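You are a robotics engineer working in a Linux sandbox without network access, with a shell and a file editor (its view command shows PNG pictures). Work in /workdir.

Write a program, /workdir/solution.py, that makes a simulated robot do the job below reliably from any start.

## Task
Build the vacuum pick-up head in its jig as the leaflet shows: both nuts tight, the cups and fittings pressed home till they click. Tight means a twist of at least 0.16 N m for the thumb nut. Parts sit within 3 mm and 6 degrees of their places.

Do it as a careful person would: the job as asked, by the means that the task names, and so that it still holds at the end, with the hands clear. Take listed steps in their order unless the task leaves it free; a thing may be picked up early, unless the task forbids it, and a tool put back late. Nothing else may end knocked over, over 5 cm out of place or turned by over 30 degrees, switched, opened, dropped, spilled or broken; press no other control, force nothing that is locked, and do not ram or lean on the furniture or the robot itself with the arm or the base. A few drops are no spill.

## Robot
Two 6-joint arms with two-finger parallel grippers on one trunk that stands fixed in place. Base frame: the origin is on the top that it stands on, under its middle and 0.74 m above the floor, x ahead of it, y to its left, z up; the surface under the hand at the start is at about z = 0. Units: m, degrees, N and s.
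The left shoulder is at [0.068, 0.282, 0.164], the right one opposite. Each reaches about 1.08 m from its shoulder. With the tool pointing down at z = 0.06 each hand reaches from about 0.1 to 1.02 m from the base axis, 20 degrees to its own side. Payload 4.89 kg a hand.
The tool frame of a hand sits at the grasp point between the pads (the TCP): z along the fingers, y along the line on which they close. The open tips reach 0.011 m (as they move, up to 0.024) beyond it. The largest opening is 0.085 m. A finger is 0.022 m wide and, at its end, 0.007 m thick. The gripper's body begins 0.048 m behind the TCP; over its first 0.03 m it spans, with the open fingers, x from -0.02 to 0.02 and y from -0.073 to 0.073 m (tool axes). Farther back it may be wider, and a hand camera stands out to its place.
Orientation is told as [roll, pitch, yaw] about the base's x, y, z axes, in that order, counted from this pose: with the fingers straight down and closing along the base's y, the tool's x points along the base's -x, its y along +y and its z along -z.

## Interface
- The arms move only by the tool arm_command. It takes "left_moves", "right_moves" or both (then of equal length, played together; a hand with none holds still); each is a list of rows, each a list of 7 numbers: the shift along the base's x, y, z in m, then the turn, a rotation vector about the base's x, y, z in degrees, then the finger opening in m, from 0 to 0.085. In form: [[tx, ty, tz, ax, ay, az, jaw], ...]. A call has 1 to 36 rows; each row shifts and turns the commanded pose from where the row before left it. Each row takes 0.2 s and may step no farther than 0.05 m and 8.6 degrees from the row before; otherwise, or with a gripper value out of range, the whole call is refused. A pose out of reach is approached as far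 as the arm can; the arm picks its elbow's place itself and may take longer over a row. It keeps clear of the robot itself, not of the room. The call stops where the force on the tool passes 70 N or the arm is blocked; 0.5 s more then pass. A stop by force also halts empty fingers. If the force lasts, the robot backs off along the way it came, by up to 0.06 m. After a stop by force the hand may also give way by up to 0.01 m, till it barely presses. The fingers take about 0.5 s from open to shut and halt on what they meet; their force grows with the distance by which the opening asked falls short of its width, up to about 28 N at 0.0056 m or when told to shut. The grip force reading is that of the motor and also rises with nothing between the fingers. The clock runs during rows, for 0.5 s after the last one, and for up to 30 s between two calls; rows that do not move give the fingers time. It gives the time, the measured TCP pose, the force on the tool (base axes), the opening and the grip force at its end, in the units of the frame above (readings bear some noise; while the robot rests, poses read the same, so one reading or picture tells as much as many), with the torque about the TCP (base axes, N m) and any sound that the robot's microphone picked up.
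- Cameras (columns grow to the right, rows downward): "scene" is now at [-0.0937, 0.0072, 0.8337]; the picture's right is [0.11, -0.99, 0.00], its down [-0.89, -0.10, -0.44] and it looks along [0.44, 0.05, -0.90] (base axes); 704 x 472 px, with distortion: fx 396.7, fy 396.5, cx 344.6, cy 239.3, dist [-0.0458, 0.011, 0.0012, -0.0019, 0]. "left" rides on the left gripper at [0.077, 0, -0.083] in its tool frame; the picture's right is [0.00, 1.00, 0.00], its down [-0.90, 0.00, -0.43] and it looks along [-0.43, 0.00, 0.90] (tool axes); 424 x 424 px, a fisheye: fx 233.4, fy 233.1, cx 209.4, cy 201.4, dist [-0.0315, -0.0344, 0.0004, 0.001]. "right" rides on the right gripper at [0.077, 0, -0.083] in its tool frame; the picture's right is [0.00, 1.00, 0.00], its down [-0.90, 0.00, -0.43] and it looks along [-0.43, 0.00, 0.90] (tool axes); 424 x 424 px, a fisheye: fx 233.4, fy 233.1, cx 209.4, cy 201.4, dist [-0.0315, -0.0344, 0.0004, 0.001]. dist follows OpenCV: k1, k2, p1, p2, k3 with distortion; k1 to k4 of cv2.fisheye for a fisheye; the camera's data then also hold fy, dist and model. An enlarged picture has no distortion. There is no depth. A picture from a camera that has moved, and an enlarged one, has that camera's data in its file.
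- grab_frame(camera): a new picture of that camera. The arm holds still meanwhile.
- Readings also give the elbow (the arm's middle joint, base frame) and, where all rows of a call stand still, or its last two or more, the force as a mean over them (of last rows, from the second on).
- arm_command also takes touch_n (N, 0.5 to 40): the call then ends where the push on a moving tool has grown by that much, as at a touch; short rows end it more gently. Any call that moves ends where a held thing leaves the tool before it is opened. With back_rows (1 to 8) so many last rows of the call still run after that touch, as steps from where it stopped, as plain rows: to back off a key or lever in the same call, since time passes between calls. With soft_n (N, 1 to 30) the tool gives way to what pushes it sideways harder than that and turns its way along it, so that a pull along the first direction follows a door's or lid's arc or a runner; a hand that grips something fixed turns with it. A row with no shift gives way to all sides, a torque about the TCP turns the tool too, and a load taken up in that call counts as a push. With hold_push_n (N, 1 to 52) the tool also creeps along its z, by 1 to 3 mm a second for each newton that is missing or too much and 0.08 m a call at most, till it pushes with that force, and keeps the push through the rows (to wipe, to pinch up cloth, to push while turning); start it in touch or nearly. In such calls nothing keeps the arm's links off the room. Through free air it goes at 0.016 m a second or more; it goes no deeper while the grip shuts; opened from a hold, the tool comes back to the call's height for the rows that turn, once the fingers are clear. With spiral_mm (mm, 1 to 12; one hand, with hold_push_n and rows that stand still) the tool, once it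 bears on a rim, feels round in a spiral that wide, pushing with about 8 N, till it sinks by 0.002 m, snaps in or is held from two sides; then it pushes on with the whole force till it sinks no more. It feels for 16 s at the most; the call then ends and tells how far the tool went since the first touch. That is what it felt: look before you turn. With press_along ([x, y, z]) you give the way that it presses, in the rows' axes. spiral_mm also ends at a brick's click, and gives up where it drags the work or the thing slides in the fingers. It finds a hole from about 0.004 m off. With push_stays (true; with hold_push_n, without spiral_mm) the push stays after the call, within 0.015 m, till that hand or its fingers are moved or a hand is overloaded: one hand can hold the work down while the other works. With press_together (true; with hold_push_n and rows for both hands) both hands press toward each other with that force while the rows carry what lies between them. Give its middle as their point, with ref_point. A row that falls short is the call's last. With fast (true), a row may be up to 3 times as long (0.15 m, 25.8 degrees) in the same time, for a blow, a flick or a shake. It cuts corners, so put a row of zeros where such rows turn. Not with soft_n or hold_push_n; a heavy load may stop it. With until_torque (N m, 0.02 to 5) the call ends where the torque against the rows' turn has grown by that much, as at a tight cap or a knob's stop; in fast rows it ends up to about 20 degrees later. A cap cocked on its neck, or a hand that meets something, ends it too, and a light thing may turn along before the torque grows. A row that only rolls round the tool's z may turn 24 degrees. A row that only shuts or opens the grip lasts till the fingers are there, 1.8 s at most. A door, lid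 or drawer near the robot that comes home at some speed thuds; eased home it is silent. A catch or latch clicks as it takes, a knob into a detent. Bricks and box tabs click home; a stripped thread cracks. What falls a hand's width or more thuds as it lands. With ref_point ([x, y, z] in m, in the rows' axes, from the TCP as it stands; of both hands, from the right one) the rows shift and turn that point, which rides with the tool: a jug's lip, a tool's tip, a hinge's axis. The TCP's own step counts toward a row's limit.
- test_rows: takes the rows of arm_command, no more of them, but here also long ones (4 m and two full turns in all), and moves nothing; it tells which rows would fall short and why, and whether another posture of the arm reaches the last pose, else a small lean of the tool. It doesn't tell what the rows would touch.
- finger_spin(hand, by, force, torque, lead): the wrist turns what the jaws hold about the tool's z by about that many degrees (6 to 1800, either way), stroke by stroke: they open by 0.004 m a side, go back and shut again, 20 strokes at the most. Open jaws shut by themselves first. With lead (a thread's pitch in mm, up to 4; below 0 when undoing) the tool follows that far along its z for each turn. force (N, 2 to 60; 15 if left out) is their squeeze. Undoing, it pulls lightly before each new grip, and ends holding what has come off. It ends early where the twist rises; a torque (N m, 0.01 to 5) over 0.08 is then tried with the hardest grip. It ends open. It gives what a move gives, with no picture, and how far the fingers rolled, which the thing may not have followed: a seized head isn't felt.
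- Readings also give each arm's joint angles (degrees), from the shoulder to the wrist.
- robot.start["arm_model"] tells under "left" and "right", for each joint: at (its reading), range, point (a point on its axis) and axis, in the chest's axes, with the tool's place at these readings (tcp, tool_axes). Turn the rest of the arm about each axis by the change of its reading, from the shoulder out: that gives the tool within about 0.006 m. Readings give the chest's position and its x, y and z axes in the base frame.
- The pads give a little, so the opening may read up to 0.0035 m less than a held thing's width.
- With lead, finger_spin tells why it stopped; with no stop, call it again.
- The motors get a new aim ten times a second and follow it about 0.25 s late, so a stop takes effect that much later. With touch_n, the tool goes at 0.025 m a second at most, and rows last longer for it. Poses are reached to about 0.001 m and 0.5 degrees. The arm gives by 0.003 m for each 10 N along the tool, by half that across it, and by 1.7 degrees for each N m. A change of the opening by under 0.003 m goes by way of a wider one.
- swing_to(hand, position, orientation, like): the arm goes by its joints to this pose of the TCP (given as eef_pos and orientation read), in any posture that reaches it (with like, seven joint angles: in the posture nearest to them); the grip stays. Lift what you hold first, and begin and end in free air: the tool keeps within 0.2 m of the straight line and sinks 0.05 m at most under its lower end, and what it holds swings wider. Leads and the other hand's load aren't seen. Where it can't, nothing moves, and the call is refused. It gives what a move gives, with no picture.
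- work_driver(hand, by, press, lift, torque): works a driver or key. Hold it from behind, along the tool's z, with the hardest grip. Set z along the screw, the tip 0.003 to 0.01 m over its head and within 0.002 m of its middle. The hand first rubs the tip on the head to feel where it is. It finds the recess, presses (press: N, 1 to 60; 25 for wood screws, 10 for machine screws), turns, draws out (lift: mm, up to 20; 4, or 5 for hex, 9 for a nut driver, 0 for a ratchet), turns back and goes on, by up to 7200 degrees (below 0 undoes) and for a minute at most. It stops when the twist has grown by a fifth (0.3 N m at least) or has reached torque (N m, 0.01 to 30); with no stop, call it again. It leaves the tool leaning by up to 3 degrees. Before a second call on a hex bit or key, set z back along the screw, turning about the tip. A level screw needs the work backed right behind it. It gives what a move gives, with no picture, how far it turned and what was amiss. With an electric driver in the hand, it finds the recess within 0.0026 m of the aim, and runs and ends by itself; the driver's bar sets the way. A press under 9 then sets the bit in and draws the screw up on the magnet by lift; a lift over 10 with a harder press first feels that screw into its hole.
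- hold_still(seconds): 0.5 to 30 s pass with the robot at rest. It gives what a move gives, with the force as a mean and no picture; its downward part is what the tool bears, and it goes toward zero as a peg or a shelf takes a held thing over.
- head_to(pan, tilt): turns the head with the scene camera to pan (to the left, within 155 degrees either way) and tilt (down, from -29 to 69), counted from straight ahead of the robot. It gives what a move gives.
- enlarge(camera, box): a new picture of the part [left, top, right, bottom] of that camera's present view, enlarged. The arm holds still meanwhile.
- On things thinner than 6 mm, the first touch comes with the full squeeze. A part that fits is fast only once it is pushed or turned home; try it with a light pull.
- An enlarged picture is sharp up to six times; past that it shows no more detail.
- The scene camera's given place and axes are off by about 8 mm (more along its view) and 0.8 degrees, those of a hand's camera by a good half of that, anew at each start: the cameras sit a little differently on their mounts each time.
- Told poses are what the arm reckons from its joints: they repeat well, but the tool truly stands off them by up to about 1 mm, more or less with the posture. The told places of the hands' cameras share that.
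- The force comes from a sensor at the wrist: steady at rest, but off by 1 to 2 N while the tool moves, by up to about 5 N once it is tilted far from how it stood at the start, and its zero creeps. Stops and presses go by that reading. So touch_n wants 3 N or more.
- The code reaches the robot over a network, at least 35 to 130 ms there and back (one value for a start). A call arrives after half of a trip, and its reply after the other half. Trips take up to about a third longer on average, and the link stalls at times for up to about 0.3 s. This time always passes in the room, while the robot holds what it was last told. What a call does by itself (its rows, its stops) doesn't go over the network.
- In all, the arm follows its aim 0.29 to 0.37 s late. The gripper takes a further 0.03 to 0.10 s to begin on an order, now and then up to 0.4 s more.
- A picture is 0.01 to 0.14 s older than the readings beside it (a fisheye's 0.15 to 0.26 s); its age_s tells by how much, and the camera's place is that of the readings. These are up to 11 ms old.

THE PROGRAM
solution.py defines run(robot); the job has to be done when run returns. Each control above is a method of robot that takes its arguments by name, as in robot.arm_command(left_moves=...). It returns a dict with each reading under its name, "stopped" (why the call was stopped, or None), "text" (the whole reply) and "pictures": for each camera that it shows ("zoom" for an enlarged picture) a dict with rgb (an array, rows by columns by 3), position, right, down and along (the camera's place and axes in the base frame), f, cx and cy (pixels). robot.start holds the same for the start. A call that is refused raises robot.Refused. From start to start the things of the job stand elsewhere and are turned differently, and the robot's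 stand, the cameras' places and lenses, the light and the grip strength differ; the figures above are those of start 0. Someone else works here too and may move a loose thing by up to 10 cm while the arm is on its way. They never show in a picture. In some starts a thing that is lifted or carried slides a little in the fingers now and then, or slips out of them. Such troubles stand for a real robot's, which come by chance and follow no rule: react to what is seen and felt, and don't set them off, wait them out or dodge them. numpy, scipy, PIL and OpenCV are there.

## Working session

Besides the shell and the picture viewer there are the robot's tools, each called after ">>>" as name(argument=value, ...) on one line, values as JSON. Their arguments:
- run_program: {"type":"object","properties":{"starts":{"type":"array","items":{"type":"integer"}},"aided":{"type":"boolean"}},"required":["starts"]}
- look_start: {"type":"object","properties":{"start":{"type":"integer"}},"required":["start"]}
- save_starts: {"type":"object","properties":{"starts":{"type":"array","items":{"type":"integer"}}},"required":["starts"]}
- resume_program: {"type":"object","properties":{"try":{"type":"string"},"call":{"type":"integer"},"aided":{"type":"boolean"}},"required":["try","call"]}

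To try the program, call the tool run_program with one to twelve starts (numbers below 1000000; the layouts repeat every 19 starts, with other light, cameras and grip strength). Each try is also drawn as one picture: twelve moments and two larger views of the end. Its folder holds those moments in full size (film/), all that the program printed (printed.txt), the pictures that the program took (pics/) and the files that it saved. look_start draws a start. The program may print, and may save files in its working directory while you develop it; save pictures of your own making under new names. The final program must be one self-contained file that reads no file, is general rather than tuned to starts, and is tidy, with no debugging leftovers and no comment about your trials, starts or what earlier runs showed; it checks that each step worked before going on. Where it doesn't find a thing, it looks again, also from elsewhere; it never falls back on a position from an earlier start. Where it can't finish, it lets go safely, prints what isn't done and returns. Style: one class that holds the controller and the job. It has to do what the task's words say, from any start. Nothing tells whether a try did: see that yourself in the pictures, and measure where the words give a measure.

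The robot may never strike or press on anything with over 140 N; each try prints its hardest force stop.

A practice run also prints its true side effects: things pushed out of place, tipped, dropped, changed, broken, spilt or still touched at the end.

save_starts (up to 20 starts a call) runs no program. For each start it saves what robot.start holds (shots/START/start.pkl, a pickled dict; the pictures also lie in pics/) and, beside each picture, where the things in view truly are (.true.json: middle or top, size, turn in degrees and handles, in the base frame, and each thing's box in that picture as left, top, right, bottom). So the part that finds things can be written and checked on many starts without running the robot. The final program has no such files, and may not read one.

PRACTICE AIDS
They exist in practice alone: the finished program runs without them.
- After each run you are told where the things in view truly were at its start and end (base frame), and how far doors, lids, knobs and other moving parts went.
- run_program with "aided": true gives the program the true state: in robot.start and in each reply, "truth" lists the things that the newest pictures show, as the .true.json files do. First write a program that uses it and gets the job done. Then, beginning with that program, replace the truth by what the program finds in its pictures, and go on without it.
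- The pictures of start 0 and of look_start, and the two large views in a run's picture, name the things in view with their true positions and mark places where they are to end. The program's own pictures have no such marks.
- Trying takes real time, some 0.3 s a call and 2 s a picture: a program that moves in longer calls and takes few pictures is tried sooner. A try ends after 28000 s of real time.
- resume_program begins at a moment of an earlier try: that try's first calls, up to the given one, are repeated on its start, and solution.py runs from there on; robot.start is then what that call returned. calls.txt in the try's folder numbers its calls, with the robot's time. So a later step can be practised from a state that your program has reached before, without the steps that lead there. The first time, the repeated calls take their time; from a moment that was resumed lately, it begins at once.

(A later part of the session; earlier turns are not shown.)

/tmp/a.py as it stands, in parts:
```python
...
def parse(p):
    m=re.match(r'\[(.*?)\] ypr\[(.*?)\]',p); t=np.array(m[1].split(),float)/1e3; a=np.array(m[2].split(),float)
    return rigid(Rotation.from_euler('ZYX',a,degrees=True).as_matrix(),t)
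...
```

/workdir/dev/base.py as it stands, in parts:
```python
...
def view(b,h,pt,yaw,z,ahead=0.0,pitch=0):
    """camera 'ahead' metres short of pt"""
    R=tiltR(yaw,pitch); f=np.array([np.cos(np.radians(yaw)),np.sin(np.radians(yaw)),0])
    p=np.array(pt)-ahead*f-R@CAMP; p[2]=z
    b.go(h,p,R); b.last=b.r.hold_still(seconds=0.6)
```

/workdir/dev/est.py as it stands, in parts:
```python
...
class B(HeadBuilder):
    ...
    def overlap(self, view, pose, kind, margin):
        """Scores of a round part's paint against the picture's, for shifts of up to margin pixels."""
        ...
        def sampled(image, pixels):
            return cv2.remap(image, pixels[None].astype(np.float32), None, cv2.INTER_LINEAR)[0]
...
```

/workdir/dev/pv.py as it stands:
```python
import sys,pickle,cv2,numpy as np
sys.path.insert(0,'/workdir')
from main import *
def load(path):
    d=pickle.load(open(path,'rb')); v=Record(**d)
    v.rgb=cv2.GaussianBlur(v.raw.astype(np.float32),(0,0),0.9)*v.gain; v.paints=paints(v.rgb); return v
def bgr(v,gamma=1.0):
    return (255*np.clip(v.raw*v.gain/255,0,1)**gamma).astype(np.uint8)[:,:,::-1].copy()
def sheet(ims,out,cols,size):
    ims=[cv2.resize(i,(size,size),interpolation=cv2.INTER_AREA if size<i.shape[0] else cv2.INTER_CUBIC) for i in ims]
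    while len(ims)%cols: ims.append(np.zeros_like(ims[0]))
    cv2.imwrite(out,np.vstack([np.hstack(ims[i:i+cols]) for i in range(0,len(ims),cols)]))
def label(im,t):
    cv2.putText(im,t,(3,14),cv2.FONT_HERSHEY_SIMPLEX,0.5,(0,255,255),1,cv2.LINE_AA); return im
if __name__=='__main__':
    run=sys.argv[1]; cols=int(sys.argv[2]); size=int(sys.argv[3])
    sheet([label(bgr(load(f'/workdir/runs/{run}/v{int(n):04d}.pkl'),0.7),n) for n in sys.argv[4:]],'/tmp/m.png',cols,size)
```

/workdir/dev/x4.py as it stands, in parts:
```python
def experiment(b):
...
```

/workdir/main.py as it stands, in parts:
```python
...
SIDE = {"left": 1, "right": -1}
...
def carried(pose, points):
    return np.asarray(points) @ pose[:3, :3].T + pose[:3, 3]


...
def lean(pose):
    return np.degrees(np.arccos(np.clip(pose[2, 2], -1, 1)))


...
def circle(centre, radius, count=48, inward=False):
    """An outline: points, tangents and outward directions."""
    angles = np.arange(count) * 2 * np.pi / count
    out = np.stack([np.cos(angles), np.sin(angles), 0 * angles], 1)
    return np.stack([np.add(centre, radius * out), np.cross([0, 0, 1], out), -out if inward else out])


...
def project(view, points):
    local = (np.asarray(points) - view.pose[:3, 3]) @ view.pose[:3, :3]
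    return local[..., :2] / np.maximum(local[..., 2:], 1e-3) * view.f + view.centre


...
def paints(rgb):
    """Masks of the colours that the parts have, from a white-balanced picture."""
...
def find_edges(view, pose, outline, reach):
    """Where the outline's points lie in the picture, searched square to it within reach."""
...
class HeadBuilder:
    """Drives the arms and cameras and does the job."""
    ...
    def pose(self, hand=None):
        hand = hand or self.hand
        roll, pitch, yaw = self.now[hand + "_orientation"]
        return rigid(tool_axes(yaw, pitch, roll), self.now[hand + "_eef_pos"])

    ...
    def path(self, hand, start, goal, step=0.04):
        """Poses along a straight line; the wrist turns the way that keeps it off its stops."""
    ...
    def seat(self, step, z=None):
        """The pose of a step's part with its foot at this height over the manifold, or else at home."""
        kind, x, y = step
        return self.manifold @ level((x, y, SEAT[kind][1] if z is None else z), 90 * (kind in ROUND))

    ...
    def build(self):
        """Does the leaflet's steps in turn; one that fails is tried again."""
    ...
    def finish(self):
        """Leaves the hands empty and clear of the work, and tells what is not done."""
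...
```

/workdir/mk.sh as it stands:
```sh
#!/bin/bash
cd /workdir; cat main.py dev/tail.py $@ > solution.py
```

```bash
cd /workdir && cat > dev/tail.py <<'EOF'


# ======== development harness ========
import pickle, time, traceback, builtins
np.set_printoptions(suppress=True, linewidth=200, precision=4)
LOG = open('log.txt', 'w')
SPY = [None]
def log(*a):
    builtins.print(*a, file=LOG, flush=True)
def print(*a):
    log('PRINT', *a); builtins.print(f"#{SPY[0].n}", *a)
def pv(T):
    return f"[{T[0,3]*1e3:.1f} {T[1,3]*1e3:.1f} {T[2,3]*1e3:.1f}] ypr{np.round(Rotation.from_matrix(T[:3,:3]).as_euler('ZYX',degrees=True),1)}"
class Spy:
    def __init__(s, r): s.r = r; s.start = r.start; s.Refused = r.Refused; s.n = 0; s.keys = set(); s.truth = r.start.get('truth'); SPY[0] = s
    def __getattr__(s, name):
        def call(**kw):
            try:
                out = getattr(s.r, name)(**kw); s.n += 1
            except s.Refused as e:
                log('REFUSED', name, e); raise
            if out.get('truth'): s.truth = out['truth']
            if name in ('arm_command', 'finger_spin', 'hold_still'):
                h = kw.get('hand') or ('left' if 'left_moves' in kw else 'right' if 'right_moves' in kw else getattr(s, 'h', 'right')); s.h = h
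                rows = kw.get(h + '_moves', [[0] * 7])
                opts = {k: v for k, v in kw.items() if not k.endswith('_moves')}
                extra = [l for l in out['text'].split('\n') if not l.startswith(('t:', 'left_', 'right_', 'chest', 'head pan', 'stopped in', 'left joints', 'right joints', 'truth'))]
                log(f"#{s.n} t{out['t']} {name[:4]} {h[0]} n{len(rows)} j{rows[-1][6]*1e3:.0f} {opts or ''} -> {np.round(np.array(out[h+'_eef_pos'])*1e3,1).tolist()} {out[h+'_orientation']} F{out[h+'_ft_force']} M{out[h+'_moment']} w{out[h+'_grip_width']*1e3:.1f} g{out[h+'_grip_force']}", (out['stopped'] or '').replace('the force on the tool changed by as much as was asked; the commanded pose now lies on the row\'s line, as far along as the tool got','TOUCH'), *extra)
                new = set(out) - s.keys; s.keys |= new
                if new and s.n > 1: log('KEYS', {k: out[k] for k in new if k != 'truth'})
            elif name == 'test_rows':
                log(f"#{s.n} test", out['text'][:110])
            return out
        return call
_fit, _matched, _pose_round, QUIET = fit, matched, pose_round, [0]
def fit(views, outline_of, pose, slack, *a, **k):
    out, share = _fit(views, outline_of, pose, slack, *a, **k)
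    if QUIET[0]: return out, share
    d = np.linalg.inv(pose) @ out
    log(f"   fit v{[v.n for v in views]} {getattr(outline_of,'__name__','')} share {share:.2f} pose {pv(out)} delta {pv(d)}")
    for v in views:
        im = np.clip(v.rgb, 0, 255).astype(np.uint8)[:, :, ::-1].copy()
        m = find_edges(v, out, outline_of(v, out), 0.0007)
        if m:
            for p in project(v, carried(out, m.points)): cv2.circle(im, tuple(np.round(p * 8).astype(int)), 6, (0, 255, 0), -1, cv2.LINE_AA, 3)
        cv2.imwrite(f'f{v.n:04d}.jpg', im)
    return out, share
def matched(view, pose, kind, within):
    out = _matched(view, pose, kind, within)
    if view.camera != 'scene': log(f"   matched v{view.n} {kind} score {out[1]:.2f} shift {np.round((out[0][:3,3]-pose[:3,3])*1e3,1)}")
    return out
def pose_round(views, masks, kind, place):
    QUIET[0] = 1; t = time.process_time()
    try: out = _pose_round(views, masks, kind, place)
    finally: QUIET[0] = 0
    log(f"   pose_round v{[v.n for v in views]} {kind} near {np.round(place*1e3)} ->", pv(out) + f' lean {lean(out):.0f}' if out is not None else None, f'cpu {time.process_time()-t:.1f}')
    return out
class Dev(HeadBuilder):
    def view_of(self, camera, picture):
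        v = super().view_of(camera, picture); v.n = self.robot.n
        pickle.dump({**{k: x for k, x in vars(v).items() if k not in ('rgb', 'paints')}, 'raw': np.asarray(picture['rgb']), 'gain': self.gain[camera]}, open(f'v{v.n:04d}.pkl', 'wb'))
        return v
    def sits(self, view, step):
        r = super().sits(view, step)
        if step[0] == 'buffer':
            more = [round(float(sampled(view.paints["red"], project(view, carried(self.seat(step), circle((0, 0, z), radius)[0]))).mean()), 2) for z, radius in ((0.016, 0.003), (0.0215, 0.0095))]
        else: more = round(float(overlap(view, self.seat(step), step[0])[0, 0]), 2)
        log(f'   SITS v{view.n}', step, r, more); return r
    def plan_grasp(self, kind, pose):
        t = time.process_time(); p = super().plan_grasp(kind, pose)
        log(f'   PLAN {kind} at {pv(pose)}: {self.hand} yaw {p.yaw:.0f} pitch {p.pitch:.0f} rest {p.rest:.0f} final {p.final} open {p.opening*1e3:.1f} cost {p.cost:.0f} cpu {time.process_time()-t:.1f}'); return p
    def survey(self):
        super().survey(); log('   SURVEY', {k: len(v) for k, v in self.seen.items()})
def _traced(name):
    def method(self, *a, **k):
        log(f'== {name}', *[x for x in a if isinstance(x, (str, tuple))])
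        if name.startswith('seat_'):
            pickle.dump({k: v for k, v in vars(self).items() if k not in ('robot', 'now', 'lens')}, open(f's{self.robot.n:04d}.pkl', 'wb'))
        return getattr(HeadBuilder, name)(self, *a, **k)
    setattr(Dev, name, method)
for _n in 'seat_manifold seat_cover seat_round hunt recount get_clear set_down approach overview close_views head_views check_held feel_for_hole measure_jig calibrate'.split(): _traced(_n)
def run(robot):
    b = Dev(Spy(robot))
    try:
        try:
            experiment(b) if 'experiment' in globals() else b.build()
        finally:
            b.finish()
    except Exception:
        log(traceback.format_exc()); builtins.print(traceback.format_exc()[-600:])
EOF
ls runs/013_start0 | head -30; ls shots/0 shots/0/pics; cat dev/est.py | head -60
```

```text
calls.txt
f0015.png
f0017.png
f0019.png
f0021.png
f0023.png
f0025.png
f0027.png
f0029.png
f0031.png
f0033.png
f0035.png
f0042.png
f0051.png
f0052.png
f0055.png
f0057.png
f0067.png
f0069.png
f0079.png
f0081.png
f0091.png
f0093.png
f0103.png
f0105.png
f0115.png
f0117.png
f0127.png
f0129.png
f0139.png
shots/0:
pics
start.pkl

shots/0/pics:
000_left.json
000_left.png
000_left.true.json
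000_right.json
000_right.png
000_right.true.json
000_scene.json
000_scene.png
000_scene.true.json
import sys; sys.path.insert(0,'/workdir/dev')
from pv import *
import time
np.set_printoptions(suppress=True,linewidth=200,precision=1)
HOLES={"stem":[(0.035,0.0011)],"nut":[(0,0.0033),(0.015,0.0033)],"fitting":[(0.029,0.003)],"cup":[(0,0.0042)]}

def standing(axis, place):
    """A pose whose z points along the axis."""
    return rigid(Rotation.from_euler("ZY",[bearing(axis),np.degrees(np.arccos(np.clip(axis[2]/np.linalg.norm(axis),-1,1)))],degrees=True).as_matrix(),place)

def directions(count):
    z=1-2*np.arange(count)/(count-1); a=np.arange(count)*2.39996
    return np.stack([np.sqrt(1-z*z)*np.cos(a),np.sqrt(1-z*z)*np.sin(a),z],1)

class B(HeadBuilder):
    def __init__(s): s.seated=False; s.manifold=None; s.foot={'left':np.array([.06,.42,0]),'right':np.array([.06,-.42,0])}

    def round_outline(self, kind, floor=-1.0, whole=False):
        part = ROUND[kind]
        heights, radii = np.array(part.profile).T
        def outline(view, pose):
            eye = carried(np.linalg.inv(pose), view.pose[:3, 3])
            pieces = [circle((0, 0, z), r, int(r * 9000)) for z, r in part.profile + HOLES.get(kind,[])]
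            for (z0, r0), (z1, r1) in zip(part.profile, part.profile[1:]):
                if z1 - z0 < 0.002:
                    continue
                cosine = (r0 + (r1 - r0) / (z1 - z0) * (eye[2] - z0)) / np.hypot(*eye[:2])
                for side in (-1, 1) if abs(cosine) < 0.95 else ():
                    out = heading(bearing(eye) + side * np.degrees(np.arccos(cosine)))
                    pieces.append(line(r0 * out + (0, 0, z0), r1 * out + (0, 0, z1), out, int((z1 - z0) * 1400)))
            shape = np.concatenate(pieces, 1)
            sight = (eye - shape[0]) / np.linalg.norm(eye - shape[0], axis=1, keepdims=True)
            probes = shape[0] + np.geomspace(0.0004, 0.04, 30)[:, None, None] * sight
            clear = (np.hypot(probes[..., 0], probes[..., 1]) > np.interp(probes[..., 2], heights, radii, 0, 0) - 1e-4).all(0)
            mask = self.silhouette(view, pose, kind)
            depth = cv2.distanceTransform(mask, cv2.DIST_L2, 3) + cv2.distanceTransform(1 - mask, cv2.DIST_L2, 3)
            world = carried(pose, shape[0])
            pixels = project(view, world)
            outside = project(view, carried(pose, shape[0] + 0.0004 * shape[2])) - pixels
            outside = pixels + 2.5 * outside / np.maximum(np.linalg.norm(outside, axis=1, keepdims=True), 1e-9)
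            at, beyond = (tuple(np.clip(np.round(p), 0, view.size - 1).astype(int).T[::-1]) for p in (pixels, outside))
            painted = (shape[0, :, 2] >= part.painted[0]) & (shape[0, :, 2] <= part.painted[1])
            border = painted & (depth[at] < 1.5) & (mask[beyond] == 0)
            keep = world[:, 2] > floor
            return self.joined([(shape[:, keep & border], part.paint), (shape[:, keep & clear & ~border & whole], "")])
        return outline

    def overlap(self, view, pose, kind, margin):
        """Scores of a round part's paint against the picture's, for shifts of up to margin pixels."""
        mask = self.silhouette(view, pose, kind)
        left, top, width, height = cv2.boundingRect(mask)
        if width == 0:
            return np.zeros((2*margin+1,)*2,np.float32)
        rim = max(2, int(0.002*view.f/np.linalg.norm(pose[:3,3]-view.pose[:3,3])))
        shape = np.pad(mask[top:top + height, left:left + width], rim)
        halo = cv2.dilate(shape, np.ones((2 * rim + 1,) * 2, np.uint8)) - shape
        pattern = (shape / shape.sum() - 0.7 * halo / halo.sum()).astype(np.float32)
        paint = np.pad(view.paints[ROUND[kind].paint].astype(np.float32), margin + rim)
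        return cv2.matchTemplate(paint[top:top + height + 2 * (margin + rim), left:left + width + 2 * (margin + rim)],
                                   pattern, cv2.TM_CCORR)
```

```bash
cd /workdir && ls runs/012_start1/v*.pkl | head -8; cat > dev/t_survey.py <<'EOF'
import sys; sys.path.insert(0,'/workdir/dev')
from pv import *
import glob,json,time
for run in sorted(glob.glob('/workdir/runs/01[23]_start*')):
    fs=sorted(glob.glob(run+'/v*.pkl'))[:3]
    views=[load(f) for f in fs]
    if views[0].camera!='scene': print(run,'no'); continue
    b=HeadBuilder.__new__(HeadBuilder); b.foot={'left':np.array([.068,.282,0]),'right':np.array([.068,-.282,0])}
    st=pickle.load(open(f"/workdir/shots/{int(run.split('start')[1])%19}/start.pkl",'rb'))
    chest=np.array(st['chest position']); b.foot={h:(chest+st['arm_model'][h]['point'][0])*[1,1,0] for h in SIDE}
    b.head_views=lambda: views
    t=time.time(); b.survey()
    print(run[14:],{k:len(v) for k,v in b.seen.items()},round(time.time()-t,1))
EOF
python3 dev/t_survey.py
```

```text
runs/012_start1/v0009.pkl
runs/012_start1/v0010.pkl
runs/012_start1/v0011.pkl
runs/012_start1/v0015.pkl
runs/012_start1/v0017.pkl
runs/012_start1/v0019.pkl
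runs/012_start1/v0021.pkl
runs/012_start1/v0023.pkl
012_start1 {'jig': 1, 'manifold': 1, 'cover': 1, 'buffer': 4, 'stem': 4, 'nut': 2, 'fitting': 2, 'sensor': 1, 'silencer': 1, 'cup': 4, 'rests': 1, 'board': 2} 0.1
012_start2 {'jig': 1, 'manifold': 1, 'cover': 1, 'buffer': 4, 'stem': 4, 'nut': 2, 'fitting': 2, 'sensor': 1, 'silencer': 1, 'cup': 4, 'rests': 1, 'board': 2} 0.1
012_start3 {'jig': 1, 'manifold': 1, 'cover': 1, 'buffer': 4, 'stem': 4, 'nut': 2, 'fitting': 2, 'sensor': 1, 'silencer': 1, 'cup': 4, 'rests': 1, 'board': 2} 0.1
012_start4 {'jig': 1, 'manifold': 1, 'cover': 1, 'buffer': 4, 'stem': 4, 'nut': 2, 'fitting': 2, 'sensor': 1, 'silencer': 1, 'cup': 4, 'rests': 1, 'board': 2} 0.1
012_start5 {'jig': 1, 'manifold': 1, 'cover': 1, 'buffer': 4, 'stem': 4, 'nut': 2, 'fitting': 2, 'sensor': 1, 'silencer': 1, 'cup': 4, 'rests': 1, 'board': 2} 0.1
012_start6 {'jig': 1, 'manifold': 1, 'cover': 1, 'buffer': 4, 'stem': 4, 'nut': 2, 'fitting': 2, 'sensor': 1, 'silencer': 1, 'cup': 4, 'rests': 1, 'board': 2} 0.1
012_start7 {'jig': 1, 'manifold': 1, 'cover': 1, 'buffer': 4, 'stem': 4, 'nut': 2, 'fitting': 2, 'sensor': 1, 'silencer': 1, 'cup': 4, 'rests': 1, 'board': 2} 0.1
012_start8 {'jig': 1, 'manifold': 1, 'cover': 1, 'buffer': 4, 'stem': 4, 'nut': 2, 'fitting': 2, 'sensor': 1, 'silencer': 1, 'cup': 4, 'rests': 1, 'board': 2} 0.1
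013_start0 {'jig': 1, 'manifold': 1, 'cover': 1, 'buffer': 4, 'stem': 4, 'nut': 2, 'fitting': 2, 'sensor': 1, 'silencer': 1, 'cup': 4, 'rests': 1, 'board': 2} 0.1
013_start10 {'jig': 1, 'manifold': 1, 'cover': 1, 'buffer': 4, 'stem': 4, 'nut': 2, 'fitting': 2, 'sensor': 1, 'silencer': 1, 'cup': 4, 'rests': 1, 'board': 2} 0.1
013_start11 {'jig': 1, 'manifold': 1, 'cover': 1, 'buffer': 4, 'stem': 4, 'nut': 2, 'fitting': 2, 'sensor': 1, 'silencer': 1, 'cup': 4, 'rests': 1, 'board': 2} 0.1
013_start12 {'jig': 1, 'manifold': 1, 'cover': 1, 'buffer': 4, 'stem': 4, 'nut': 2, 'fitting': 2, 'sensor': 1, 'silencer': 1, 'cup': 4, 'rests': 1, 'board': 2} 0.1
013_start15 {'jig': 1, 'manifold': 1, 'cover': 1, 'buffer': 4, 'stem': 4, 'nut': 2, 'fitting': 2, 'sensor': 1, 'silencer': 1, 'cup': 4, 'rests': 1, 'board': 2} 0.1
013_start3 {'jig': 1, 'manifold': 1, 'cover': 1, 'buffer': 4, 'stem': 4, 'nut': 2, 'fitting': 2, 'sensor': 1, 'silencer': 1, 'cup': 4, 'rests': 1, 'board': 2} 0.1
013_start5 {'jig': 1, 'manifold': 1, 'cover': 1, 'buffer': 4, 'stem': 4, 'nut': 2, 'fitting': 2, 'sensor': 1, 'silencer': 1, 'cup': 4, 'rests': 1, 'board': 2} 0.1
013_start8 {'jig': 1, 'manifold': 1, 'cover': 1, 'buffer': 4, 'stem': 4, 'nut': 2, 'fitting': 2, 'sensor': 1, 'silencer': 1, 'cup': 4, 'rests': 1, 'board': 2} 0.1
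```

```bash
cd /workdir && ./mk.sh && python3 -c "import ast;ast.parse(open('solution.py').read())"
```

```text
(no output)
```

>>> run_program(starts=[0,2,6,7])

```text
start 0: the program ran to its end; ended at 469 s after 307 calls; force stops 0; side effects: none; picture: runs/014_start0/film.png
truly, at the start (base frame, m): vacuum manifold middle [0.435, 0.251, 0.021], turned -72.0 degrees; cover plate middle [0.391, -0.212, 0.017], turned -108.0 degrees; cup stem middle [0.194, 0.247, 0.028], turned -116.0 degrees; stem buffer middle [0.127, 0.228, 0.018], turned -116.0 degrees; cup stem middle [0.174, 0.206, 0.028], turned -116.0 degrees; stem buffer middle [0.107, 0.187, 0.018], turned -116.0 degrees; cup stem middle [0.153, 0.164, 0.028], turned -116.0 degrees; stem buffer middle [0.086, 0.146, 0.018], turned -116.0 degrees; cup stem middle [0.133, 0.123, 0.028], turned -116.0 degrees; suction cup middle [0.22, -0.185, 0.022], turned -99.0 degrees; suction cup middle [0.212, -0.23, 0.022], turned -99.0 degrees; suction cup middle [0.205, -0.276, 0.022], turned -99.0 degrees; suction cup middle [0.197, -0.321, 0.022], turned -99.0 degrees; air fitting middle [0.256, -0.284, 0.021], turned -99.0 degrees; air fitting middle [0.271, -0.193, 0.021], turned -99.0 degrees; vacuum sensor middle [0.249, -0.329, 0.027], turned -99.0 degrees
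truly, at the end (base frame, m): vacuum manifold middle [0.238, 0.034, 0.029], turned -90.0 degrees; cover plate middle [0.226, 0.034, 0.037], turned -90.0 degrees; cup stem middle [0.226, 0.094, 0.046], turned -120.0 degrees; cup stem middle [0.226, 0.054, 0.046], turned -123.0 degrees; cup stem middle [0.225, -0.025, 0.046], turned -121.0 degrees; cup stem middle [0.225, 0.014, 0.046], turned 14.0 degrees; suction cup middle [0.22, -0.185, 0.022], turned -99.0 degrees; suction cup middle [0.212, -0.23, 0.022], turned -99.0 degrees; suction cup middle [0.205, -0.276, 0.022], turned -99.0 degrees; suction cup middle [0.197, -0.321, 0.022], turned -99.0 degrees; air fitting middle [0.256, -0.284, 0.021], turned -99.0 degrees; air fitting middle [0.271, -0.193, 0.021], turned -99.0 degrees; vacuum sensor middle [0.249, -0.329, 0.027], turned -99.0 degrees; exhaust silencer middle [0.264, -0.239, 0.027], turned -99.0 degrees; thumb nut middle [0.303, 0.098, 0.008], turned -127.0 degrees; thumb nut middle [0.39, 0.033, 0.008], turned -74.0 degrees
#244 cover: it does not lie flat on the manifold
#250 cover: it is not where it was
#259 cover: the fingers did not close on it
#267 cover: it is not where it was
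#273 cover: it is not where it was
#282 cover: the fingers did not close on it
#293 cover: the fingers did not close on it
#304 cover: the fingers did not close on it
#307 Not in place: 1 cover, 2 nut, 2 fitting, 1 sensor, 1 silencer, 4 cup.

start 2: the program ran to its end; ended at 1052 s after 477 calls; force stops 0; side effects: none; picture: runs/014_start2/film.png
truly, at the start (base frame, m): vacuum manifold middle [0.453, 0.254, 0.021], turned -90.0 degrees; cover plate middle [0.357, -0.166, 0.017], turned -91.0 degrees; stem buffer middle [0.189, 0.385, 0.018], turned -68.0 degrees; cup stem middle [0.237, 0.405, 0.028], turned -68.0 degrees; stem buffer middle [0.207, 0.342, 0.018], turned -68.0 degrees; cup stem middle [0.255, 0.362, 0.028], turned -68.0 degrees; stem buffer middle [0.224, 0.3, 0.018], turned -68.0 degrees; cup stem middle [0.272, 0.32, 0.028], turned -68.0 degrees; stem buffer middle [0.242, 0.257, 0.018], turned -68.0 degrees; cup stem middle [0.29, 0.277, 0.028], turned -68.0 degrees; suction cup middle [0.18, -0.163, 0.022], turned -105.0 degrees; suction cup middle [0.168, -0.207, 0.022], turned -105.0 degrees; suction cup middle [0.156, -0.251, 0.022], turned -105.0 degrees; suction cup middle [0.144, -0.296, 0.022], turned -105.0 degrees; air fitting middle [0.206, -0.265, 0.021], turned -105.0 degrees; air fitting middle [0.23, -0.176, 0.021], turned -105.0 degrees
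truly, at the end (base frame, m): vacuum manifold middle [0.237, 0.035, 0.029], turned -90.0 degrees; cover plate middle [0.225, 0.035, 0.037], turned -90.0 degrees; stem buffer middle [0.225, -0.025, 0.02], turned 137.0 degrees; cup stem middle [0.225, -0.025, 0.046], turned 120.0 degrees; stem buffer middle [0.225, 0.015, 0.02], turned 137.0 degrees; cup stem middle [0.225, 0.095, 0.046], turned -59.0 degrees; stem buffer middle [0.224, 0.055, 0.02], turned -55.0 degrees; cup stem middle [0.225, 0.055, 0.046], turned -56.0 degrees; stem buffer middle [0.225, 0.095, 0.02], turned -55.0 degrees; cup stem middle [0.225, 0.015, 0.046], turned -58.0 degrees; suction cup middle [0.225, 0.095, 0.068], turned -91.0 degrees; suction cup middle [0.225, 0.055, 0.068], turned -136.0 degrees; suction cup middle [0.225, 0.015, 0.068], turned -136.0 degrees; suction cup middle [0.225, -0.025, 0.068], turned 14.0 degrees; air fitting middle [0.254, 0.089, 0.041], turned -91.0 degrees; air fitting middle [0.254, 0.053, 0.041], turned -91.0 degrees
#477 The pick-up head is built.

start 6: the program ran to its end; ended at 540 s after 368 calls; force stops 0; side effects: none; picture: runs/014_start6/film.png
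truly, at the start (base frame, m): vacuum manifold middle [0.436, 0.213, 0.021], turned -94.0 degrees; cover plate middle [0.434, -0.209, 0.017], turned -101.0 degrees; cup stem middle [0.124, 0.322, 0.028], turned -59.0 degrees; stem buffer middle [0.103, 0.256, 0.018], turned -59.0 degrees; cup stem middle [0.147, 0.282, 0.028], turned -59.0 degrees; stem buffer middle [0.126, 0.216, 0.018], turned -59.0 degrees; cup stem middle [0.171, 0.243, 0.028], turned -59.0 degrees; stem buffer middle [0.149, 0.177, 0.018], turned -59.0 degrees; cup stem middle [0.194, 0.203, 0.028], turned -59.0 degrees; suction cup middle [0.127, -0.151, 0.022], turned -113.0 degrees; suction cup middle [0.109, -0.194, 0.022], turned -113.0 degrees; suction cup middle [0.092, -0.236, 0.022], turned -113.0 degrees; air fitting middle [0.14, -0.256, 0.021], turned -113.0 degrees; air fitting middle [0.175, -0.171, 0.021], turned -113.0 degrees; vacuum sensor middle [0.122, -0.299, 0.027], turned -113.0 degrees; exhaust silencer middle [0.157, -0.214, 0.027], turned -113.0 degrees
truly, at the end (base frame, m): vacuum manifold middle [0.237, 0.035, 0.029], turned -90.0 degrees; cover plate middle [0.225, 0.035, 0.037], turned -90.0 degrees; cup stem middle [0.224, -0.026, 0.046], turned 180.0 degrees; stem buffer middle [0.224, 0.095, 0.02], turned -168.0 degrees; cup stem middle [0.224, 0.054, 0.046], turned -113.0 degrees; stem buffer middle [0.224, 0.014, 0.02], turned -55.0 degrees; cup stem middle [0.224, 0.014, 0.046], turned -57.0 degrees; stem buffer middle [0.225, 0.054, 0.02], turned -58.0 degrees; cup stem middle [0.224, 0.094, 0.046], turned -59.0 degrees; suction cup middle [0.127, -0.151, 0.022], turned -113.0 degrees; suction cup middle [0.109, -0.194, 0.022], turned -113.0 degrees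; suction cup middle [0.092, -0.236, 0.022], turned -113.0 degrees; suction cup middle [0.074, -0.279, 0.022], turned -113.0 degrees; air fitting middle [0.14, -0.256, 0.021], turned -113.0 degrees; air fitting middle [0.175, -0.171, 0.021], turned -113.0 degrees; vacuum sensor middle [0.122, -0.299, 0.027], turned -113.0 degrees
#170 stem: it has shifted in the fingers
#286 cover: it does not lie flat on the manifold
#295 cover: the fingers did not close on it
#306 cover: the fingers did not close on it
#317 cover: the fingers did not close on it
#329 cover: the fingers did not close on it
#341 cover: the fingers did not close on it
#352 cover: the fingers did not close on it
#364 cover: the fingers did not close on it
#368 Not in place: 1 cover, 2 nut, 2 fitting, 1 sensor, 1 silencer, 4 cup.

start 7: the program ran to its end; ended at 110 s after 65 calls; force stops 0; side effects: none; picture: runs/014_start7/film.png
truly, at the start (base frame, m): vacuum manifold middle [0.43, 0.239, 0.021], turned -89.0 degrees; cover plate middle [0.462, -0.146, 0.017], turned -90.0 degrees; stem buffer middle [0.109, 0.235, 0.018], turned -92.0 degrees; cup stem middle [0.161, 0.233, 0.028], turned -92.0 degrees; stem buffer middle [0.108, 0.189, 0.018], turned -92.0 degrees; cup stem middle [0.16, 0.187, 0.028], turned -92.0 degrees; stem buffer middle [0.106, 0.143, 0.018], turned -92.0 degrees; cup stem middle [0.158, 0.141, 0.028], turned -92.0 degrees; suction cup middle [0.215, -0.168, 0.022], turned -107.0 degrees; suction cup middle [0.202, -0.212, 0.022], turned -107.0 degrees; suction cup middle [0.189, -0.256, 0.022], turned -107.0 degrees; suction cup middle [0.176, -0.3, 0.022], turned -107.0 degrees; air fitting middle [0.239, -0.271, 0.021], turned -107.0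 degrees; air fitting middle [0.265, -0.183, 0.021], turned -107.0 degrees; vacuum sensor middle [0.226, -0.315, 0.027], turned -107.0 degrees; exhaust silencer middle [0.252, -0.227, 0.027], turned -107.0 degrees
truly, at the end (base frame, m): vacuum manifold middle [0.43, 0.239, 0.021], turned -89.0 degrees; cover plate middle [0.462, -0.146, 0.017], turned -90.0 degrees; stem buffer middle [0.111, 0.281, 0.018], turned -92.0 degrees; cup stem middle [0.163, 0.279, 0.028], turned -92.0 degrees; stem buffer middle [0.109, 0.235, 0.018], turned -92.0 degrees; cup stem middle [0.161, 0.233, 0.028], turned -92.0 degrees; stem buffer middle [0.108, 0.189, 0.018], turned -92.0 degrees; cup stem middle [0.16, 0.187, 0.028], turned -92.0 degrees; stem buffer middle [0.106, 0.143, 0.018], turned -92.0 degrees; cup stem middle [0.158, 0.141, 0.028], turned -92.0 degrees; suction cup middle [0.215, -0.168, 0.022], turned -107.0 degrees; suction cup middle [0.202, -0.212, 0.022], turned -107.0 degrees; suction cup middle [0.189, -0.256, 0.022], turned -107.0 degrees; suction cup middle [0.176, -0.3, 0.022], turned -107.0 degrees; air fitting middle [0.239, -0.271, 0.021], turned -107.0 degrees; air fitting middle [0.265, -0.183, 0.021], turned -107.0 degrees
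#15 manifold: the manifold is not where it was
#19 manifold: the manifold is not where it was
#23 manifold: the manifold is not where it was
#27 manifold: the manifold is not where it was
#31 manifold: the manifold is not where it was
#35 manifold: the manifold is not where it was
#39 manifold: the manifold is not where it was
#64 manifold: the right camera could not be calibrated
#65 Not in place: 1 manifold, 4 buffer, 4 stem, 1 cover, 2 nut, 2 fitting, 1 sensor, 1 silencer, 4 cup.
```

```bash
cd /workdir; grep -n -A14 "== seat_cover" runs/014_start0/log.txt | head -5; awk '/== seat_cover/{c++} c==1' runs/014_start0/log.txt | cut -c1-230 | tail -24; echo; sed -n 1,30p runs/014_start7/log.txt | cut -c1-220
```

```text
298:== seat_cover ('cover', 0, 0)
299-== approach cover
300-#224 t340.9 arm_ r n16 j85  -> [390.1, -210.5, 174.9] [-0.3, 0.0, 71.6] F[-0.4, 0.0, 0.0] M[0.02, -0.04, 0.01] w85.1 g0.1 
301-   fit v[225] cover_outline share 1.00 pose [390.8 -213.0 14.0] ypr[-107.7    0.     0. ] delta [-0.4 -0.5 0.0] ypr[0.2 0.  0. ]
302-#226 t342.8 arm_ r n5 j46  -> [390.8, -212.7, 93.2] [0.0, 0.2, 72.2] F[0.0, -0.1, 0.3] M[0.01, 0.01, 0.03] w46.5 g0.1 
== approach cover
#224 t340.9 arm_ r n16 j85  -> [390.1, -210.5, 174.9] [-0.3, 0.0, 71.6] F[-0.4, 0.0, 0.0] M[0.02, -0.04, 0.01] w85.1 g0.1 
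   fit v[225] cover_outline share 1.00 pose [390.8 -213.0 14.0] ypr[-107.7    0.     0. ] delta [-0.4 -0.5 0.0] ypr[0.2 0.  0. ]
#226 t342.8 arm_ r n5 j46  -> [390.8, -212.7, 93.2] [0.0, 0.2, 72.2] F[0.0, -0.1, 0.3] M[0.01, 0.01, 0.03] w46.5 g0.1 
   fit v[225, 227] cover_outline share 1.00 pose [390.9 -212.8 14.0] ypr[-107.7    0.     0. ] delta [-0.2 -0.0 0.0] ypr[-0.  0.  0.]
#228 t344.2 arm_ r n3 j46  -> [390.9, -212.6, 91.1] [0.1, -0.3, 72.2] F[-0.3, -0.1, -0.2] M[0.02, -0.02, 0.01] w46.5 g0.1 
#229 t348.6 arm_ r n18 j46 {'touch_n': 6} -> [391.2, -212.8, 38.4] [0.0, 0.2, 72.2] F[0.2, 0.0, 0.1] M[0.02, 0.04, 0.02] w46.5 g0.0 
#230 t350.3 arm_ r n1 j0  -> [391.2, -212.8, 38.5] [0.0, 0.2, 72.2] F[-0.1, 0.1, 0.1] M[-0.03, -0.01, 0.01] w29.9 g27.4 
#231 t352.0 arm_ r n5 j0  -> [390.9, -212.9, 50.6] [0.0, 0.2, 72.2] F[0.1, 0.2, -1.8] M[0.0, 0.04, 0.02] w29.9 g27.3 
#232 t353.6 arm_ r n4 j0  -> [391.4, -212.9, 100.4] [0.0, 0.2, 72.2] F[-0.2, 0.1, -1.5] M[0.0, -0.02, 0.03] w29.9 g27.6 
#233 t358.5 arm_ r n21 j0  -> [224.4, 34.8, 103.6] [-0.1, -0.2, 90.5] F[-0.1, 0.2, -1.3] M[0.01, -0.01, 0.0] w29.9 g27.2 
   fit v[234] cover_outline share 0.93 pose [224.4 35.1 78.5] ypr[-89.4   0.3   0.1] delta [-0.3 -0.0 -0.6] ypr[ 0.   0.1 -0. ]
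   fit v[235] ring_outline share 0.83 pose [225.5 34.8 34.0] ypr[-89.7   0.    0. ] delta [0.1 0.2 0.0] ypr[0. 0. 0.]
#236 t360.1 arm_ r n3 j0 {'touch_n': 8} -> [225.5, 34.9, 94.3] [-0.1, 0.3, 90.5] F[0.0, 0.1, -0.8] M[0.0, 0.0, 0.04] w29.9 g27.9 
#237 t361.5 arm_ r n3 j0 {'touch_n': 8} -> [225.8, 34.7, 92.6] [-0.1, 0.3, 90.0] F[0.1, 0.2, -0.7] M[-0.01, 0.0, 0.02] w29.9 g27.7 
#238 t362.8 arm_ r n3 j0 {'touch_n': 8} -> [225.5, 34.7, 92.1] [0.3, -0.1, 90.5] F[0.1, 0.1, -0.6] M[0.0, 0.03, 0.04] w29.9 g28.2 
#239 t365.9 arm_ r n12 j0 {'touch_n': 10} -> [225.7, 34.2, 58.6] [-0.1, 0.0, 89.9] F[0.0, -0.4, 2.5] M[0.18, 0.03, 0.02] w29.9 g27.7 
#240 t366.8 arm_ r n1 j0  -> [225.6, 34.2, 58.6] [-0.1, 0.0, 89.9] F[-1.8, -3.0, 8.9] M[-0.17, 0.14, -0.04] w29.9 g28.0 
#241 t367.9 arm_ r n1 j42  -> [225.6, 34.2, 58.6] [-0.1, 0.0, 89.9] F[0.0, -0.1, -0.3] M[0.03, 0.0, 0.02] w42.3 g0.1 
#242 t369.8 arm_ r n6 j42  -> [225.3, 33.8, 103.5] [-0.1, 0.0, 89.9] F[-0.2, 0.2, -0.6] M[-0.03, -0.02, 0.02] w42.3 g0.1 
#243 t371.4 arm_ r n4 j42  -> [225.8, 33.4, 153.2] [-0.1, 0.0, 89.9] F[-0.3, 0.3, -0.4] M[-0.03, -0.04, 0.02] w42.3 g0.0 
   fit v[244] cover_outline share 0.67 pose [225.1 32.9 36.3] ypr[-90.   -0.9   0. ] delta [1.9 -0.4 2.3] ypr[-0.2 -0.9  0. ]
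PRINT cover: it does not lie flat on the manifold
== get_clear

#1 t1.1 arm_ l n2 j85  -> [566.2, 350.1, 379.5] [0.0, -0.1, 0.0] F[-0.1, 0.2, -0.1] M[-0.03, 0.0, -0.01] w85.3 g0.2 
#2 t2.5 arm_ l n3 j85  -> [479.3, 286.1, 400.3] [0.1, -0.1, 0.0] F[-0.4, 0.2, 0.0] M[-0.03, -0.04, 0.0] w85.3 g0.0 
#3 t11.0 arm_ l n34 j85  -> [-391.2, 671.7, 451.5] [0.2, -0.1, 166.0] F[-0.2, 0.0, 0.1] M[-0.01, -0.02, 0.01] w85.3 g0.1 
#4 t12.4 arm_ r n3 j85  -> [617.4, -176.4, 380.1] [0.0, -0.1, -0.1] F[0.1, 0.0, -0.1] M[0.01, 0.01, -0.01] w85.3 g0.2 
KEYS {"right joints allow a turn about the tool's z of": [160.0, -180.0]}
#5 t14.6 arm_ r n7 j85  -> [480.4, -286.0, 399.4] [0.0, -0.1, -0.1] F[-0.6, -0.5, 0.2] M[0.08, -0.08, -0.01] w85.3 g0.0 
#6 t23.1 arm_ r n34 j85  -> [-392.0, -672.0, 451.2] [-0.2, -0.1, -165.8] F[0.1, -0.9, 0.0] M[0.14, 0.02, -0.01] w85.3 g0.0 
== head_views
   SURVEY {'jig': 1, 'manifold': 1, 'cover': 1, 'buffer': 4, 'stem': 4, 'nut': 2, 'fitting': 2, 'sensor': 1, 'silencer': 1, 'cup': 4, 'rests': 1, 'board': 2}
== seat_manifold ('manifold', 0, 0)
== approach manifold
#12 t32.3 arm_ r n34 j85  -> [480.2, -286.5, 399.8] [0.2, 0.2, 0.0] F[0.1, -0.5, 0.2] M[0.09, 0.01, 0.01] w85.3 g0.0 
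#13 t35.2 arm_ r n11 j85  -> [311.0, -34.2, 220.0] [-0.1, 0.0, 40.1] F[-0.3, -0.2, 0.1] M[0.06, -0.05, 0.01] w85.3 g0.0 
#14 t39.9 arm_ r n14 j85  -> [412.8, 225.7, 186.1] [0.3, -0.1, 92.2] F[0.0, -0.4, -0.3] M[0.06, 0.0, 0.0] w85.3 g0.1 
KEYS {'left_mean force': [-0.3, 0.09, 0.19], 'right_mean force': [0.22, -0.37, -0.33]}
   fit v[15] ring_outline share 0.44 pose [415.1 232.2 26.0] ypr[-88.1   0.    0. ] delta [2.0 -0.1 0.0] ypr[0.4 0.  0. ]
PRINT manifold: the manifold is not where it was
== get_clear
== seat_manifold ('manifold', 0, 0)
== approach manifold
== overview
#16 t43.2 arm_ r n12 j85  -> [413.4, 226.5, 220.1] [-0.2, 0.0, 51.0] F[-0.3, -0.2, -0.3] M[0.04, -0.04, -0.02] w85.3 g0.1 
   fit v[17] ring_outline share 0.64 pose [411.6 237.9 26.0] ypr[-88.2   0.    0. ] delta [0.8 -0.0 0.0] ypr[-0.2  0.   0. ]
#18 t46.5 arm_ r n12 j85  -> [411.9, 237.6, 185.7] [-0.1, 0.2, 91.8] F[0.0, -0.5, -0.3] M[0.08, 0.0, 0.01] w85.3 g0.0 
   fit v[19] ring_outline share 0.42 pose [415.2 232.2 26.0] ypr[-88.4   0.    0. ] delta [1.5 -0.1 0.0] ypr[-0.2  0.   0. ]
PRINT manifold: the manifold is not where it was
== get_clear
== seat_manifold ('manifold', 0, 0)
== approach manifold
== overview
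```

```bash
cd /workdir && python3 -c "
import sys; sys.path.insert(0,'dev')
from pv import *
fs=['runs/014_start0/f0244.jpg','runs/014_start7/f0015.jpg','runs/014_start7/f0017.jpg','runs/014_start6/f0286.jpg']
ims=[cv2.imread(f) for f in fs]; print([i.shape for i in ims])
sheet(ims,'/tmp/m.png',2,700)"; grep -n -B3 "could not be cal" runs/014_start7/log.txt | cut -c1-250; grep -B2 "does not lie flat" runs/014_start6/log.txt | cut -c1-200; awk '/== seat_cover/{c++} c==1' runs/014_start2/log.txt | grep cover_outline
```

```text
[(424, 424, 3), (424, 424, 3), (424, 424, 3), (424, 424, 3)]
93-#62 test every row is in reach
94-#63 t108.6 arm_ r n11 j85  -> [414.6, 232.5, 136.9] [-0.2, 0.2, 179.3] F[-0.3, -1.0, -0.4] M[0.16, -0.07, -0.02] w85.3 g0.1 
95-   fit v[46, 49, 52, 55, 58, 61, 64] ring_outline share 0.24 pose [413.3 226.9 24.4] ypr[-81.7   0.    0. ] delta [5.0 -2.0 -1.6] ypr[6.5 0.  0. ]
96:PRINT manifold: the right camera could not be calibrated
#285 t406.4 arm_ r n4 j42  -> [223.9, 34.4, 151.9] [0.3, 0.0, 90.0] F[0.5, -0.8, -0.2] M[0.13, 0.08, 0.0] w42.0 g0.1 
   fit v[286] cover_outline share 0.78 pose [223.7 36.2 38.3] ypr[-90.2  -3.7   0. ] delta [-2.0 -0.9 4.3] ypr[-0.3 -3.7  0. ]
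PRINT cover: it does not lie flat on the manifold
   fit v[226] cover_outline share 1.00 pose [356.9 -166.9 14.0] ypr[-90.9   0.    0. ] delta [-0.2 0.0 0.0] ypr[-0.1  0.   0. ]
   fit v[226, 228] cover_outline share 1.00 pose [357.0 -166.8 14.0] ypr[-90.8   0.    0. ] delta [-0.1 0.2 0.0] ypr[0. 0. 0.]
   fit v[235] cover_outline share 0.92 pose [227.5 35.4 77.7] ypr[-90.4  -0.2   0. ] delta [-0.1 0.3 -0.3] ypr[-0.2 -0.3 -0.1]
   fit v[245] cover_outline share 0.70 pose [225.3 33.1 35.8] ypr[-89.7  -0.4  -0. ] delta [1.4 -0.4 1.8] ypr[ 0.2 -0.4 -0. ]
```

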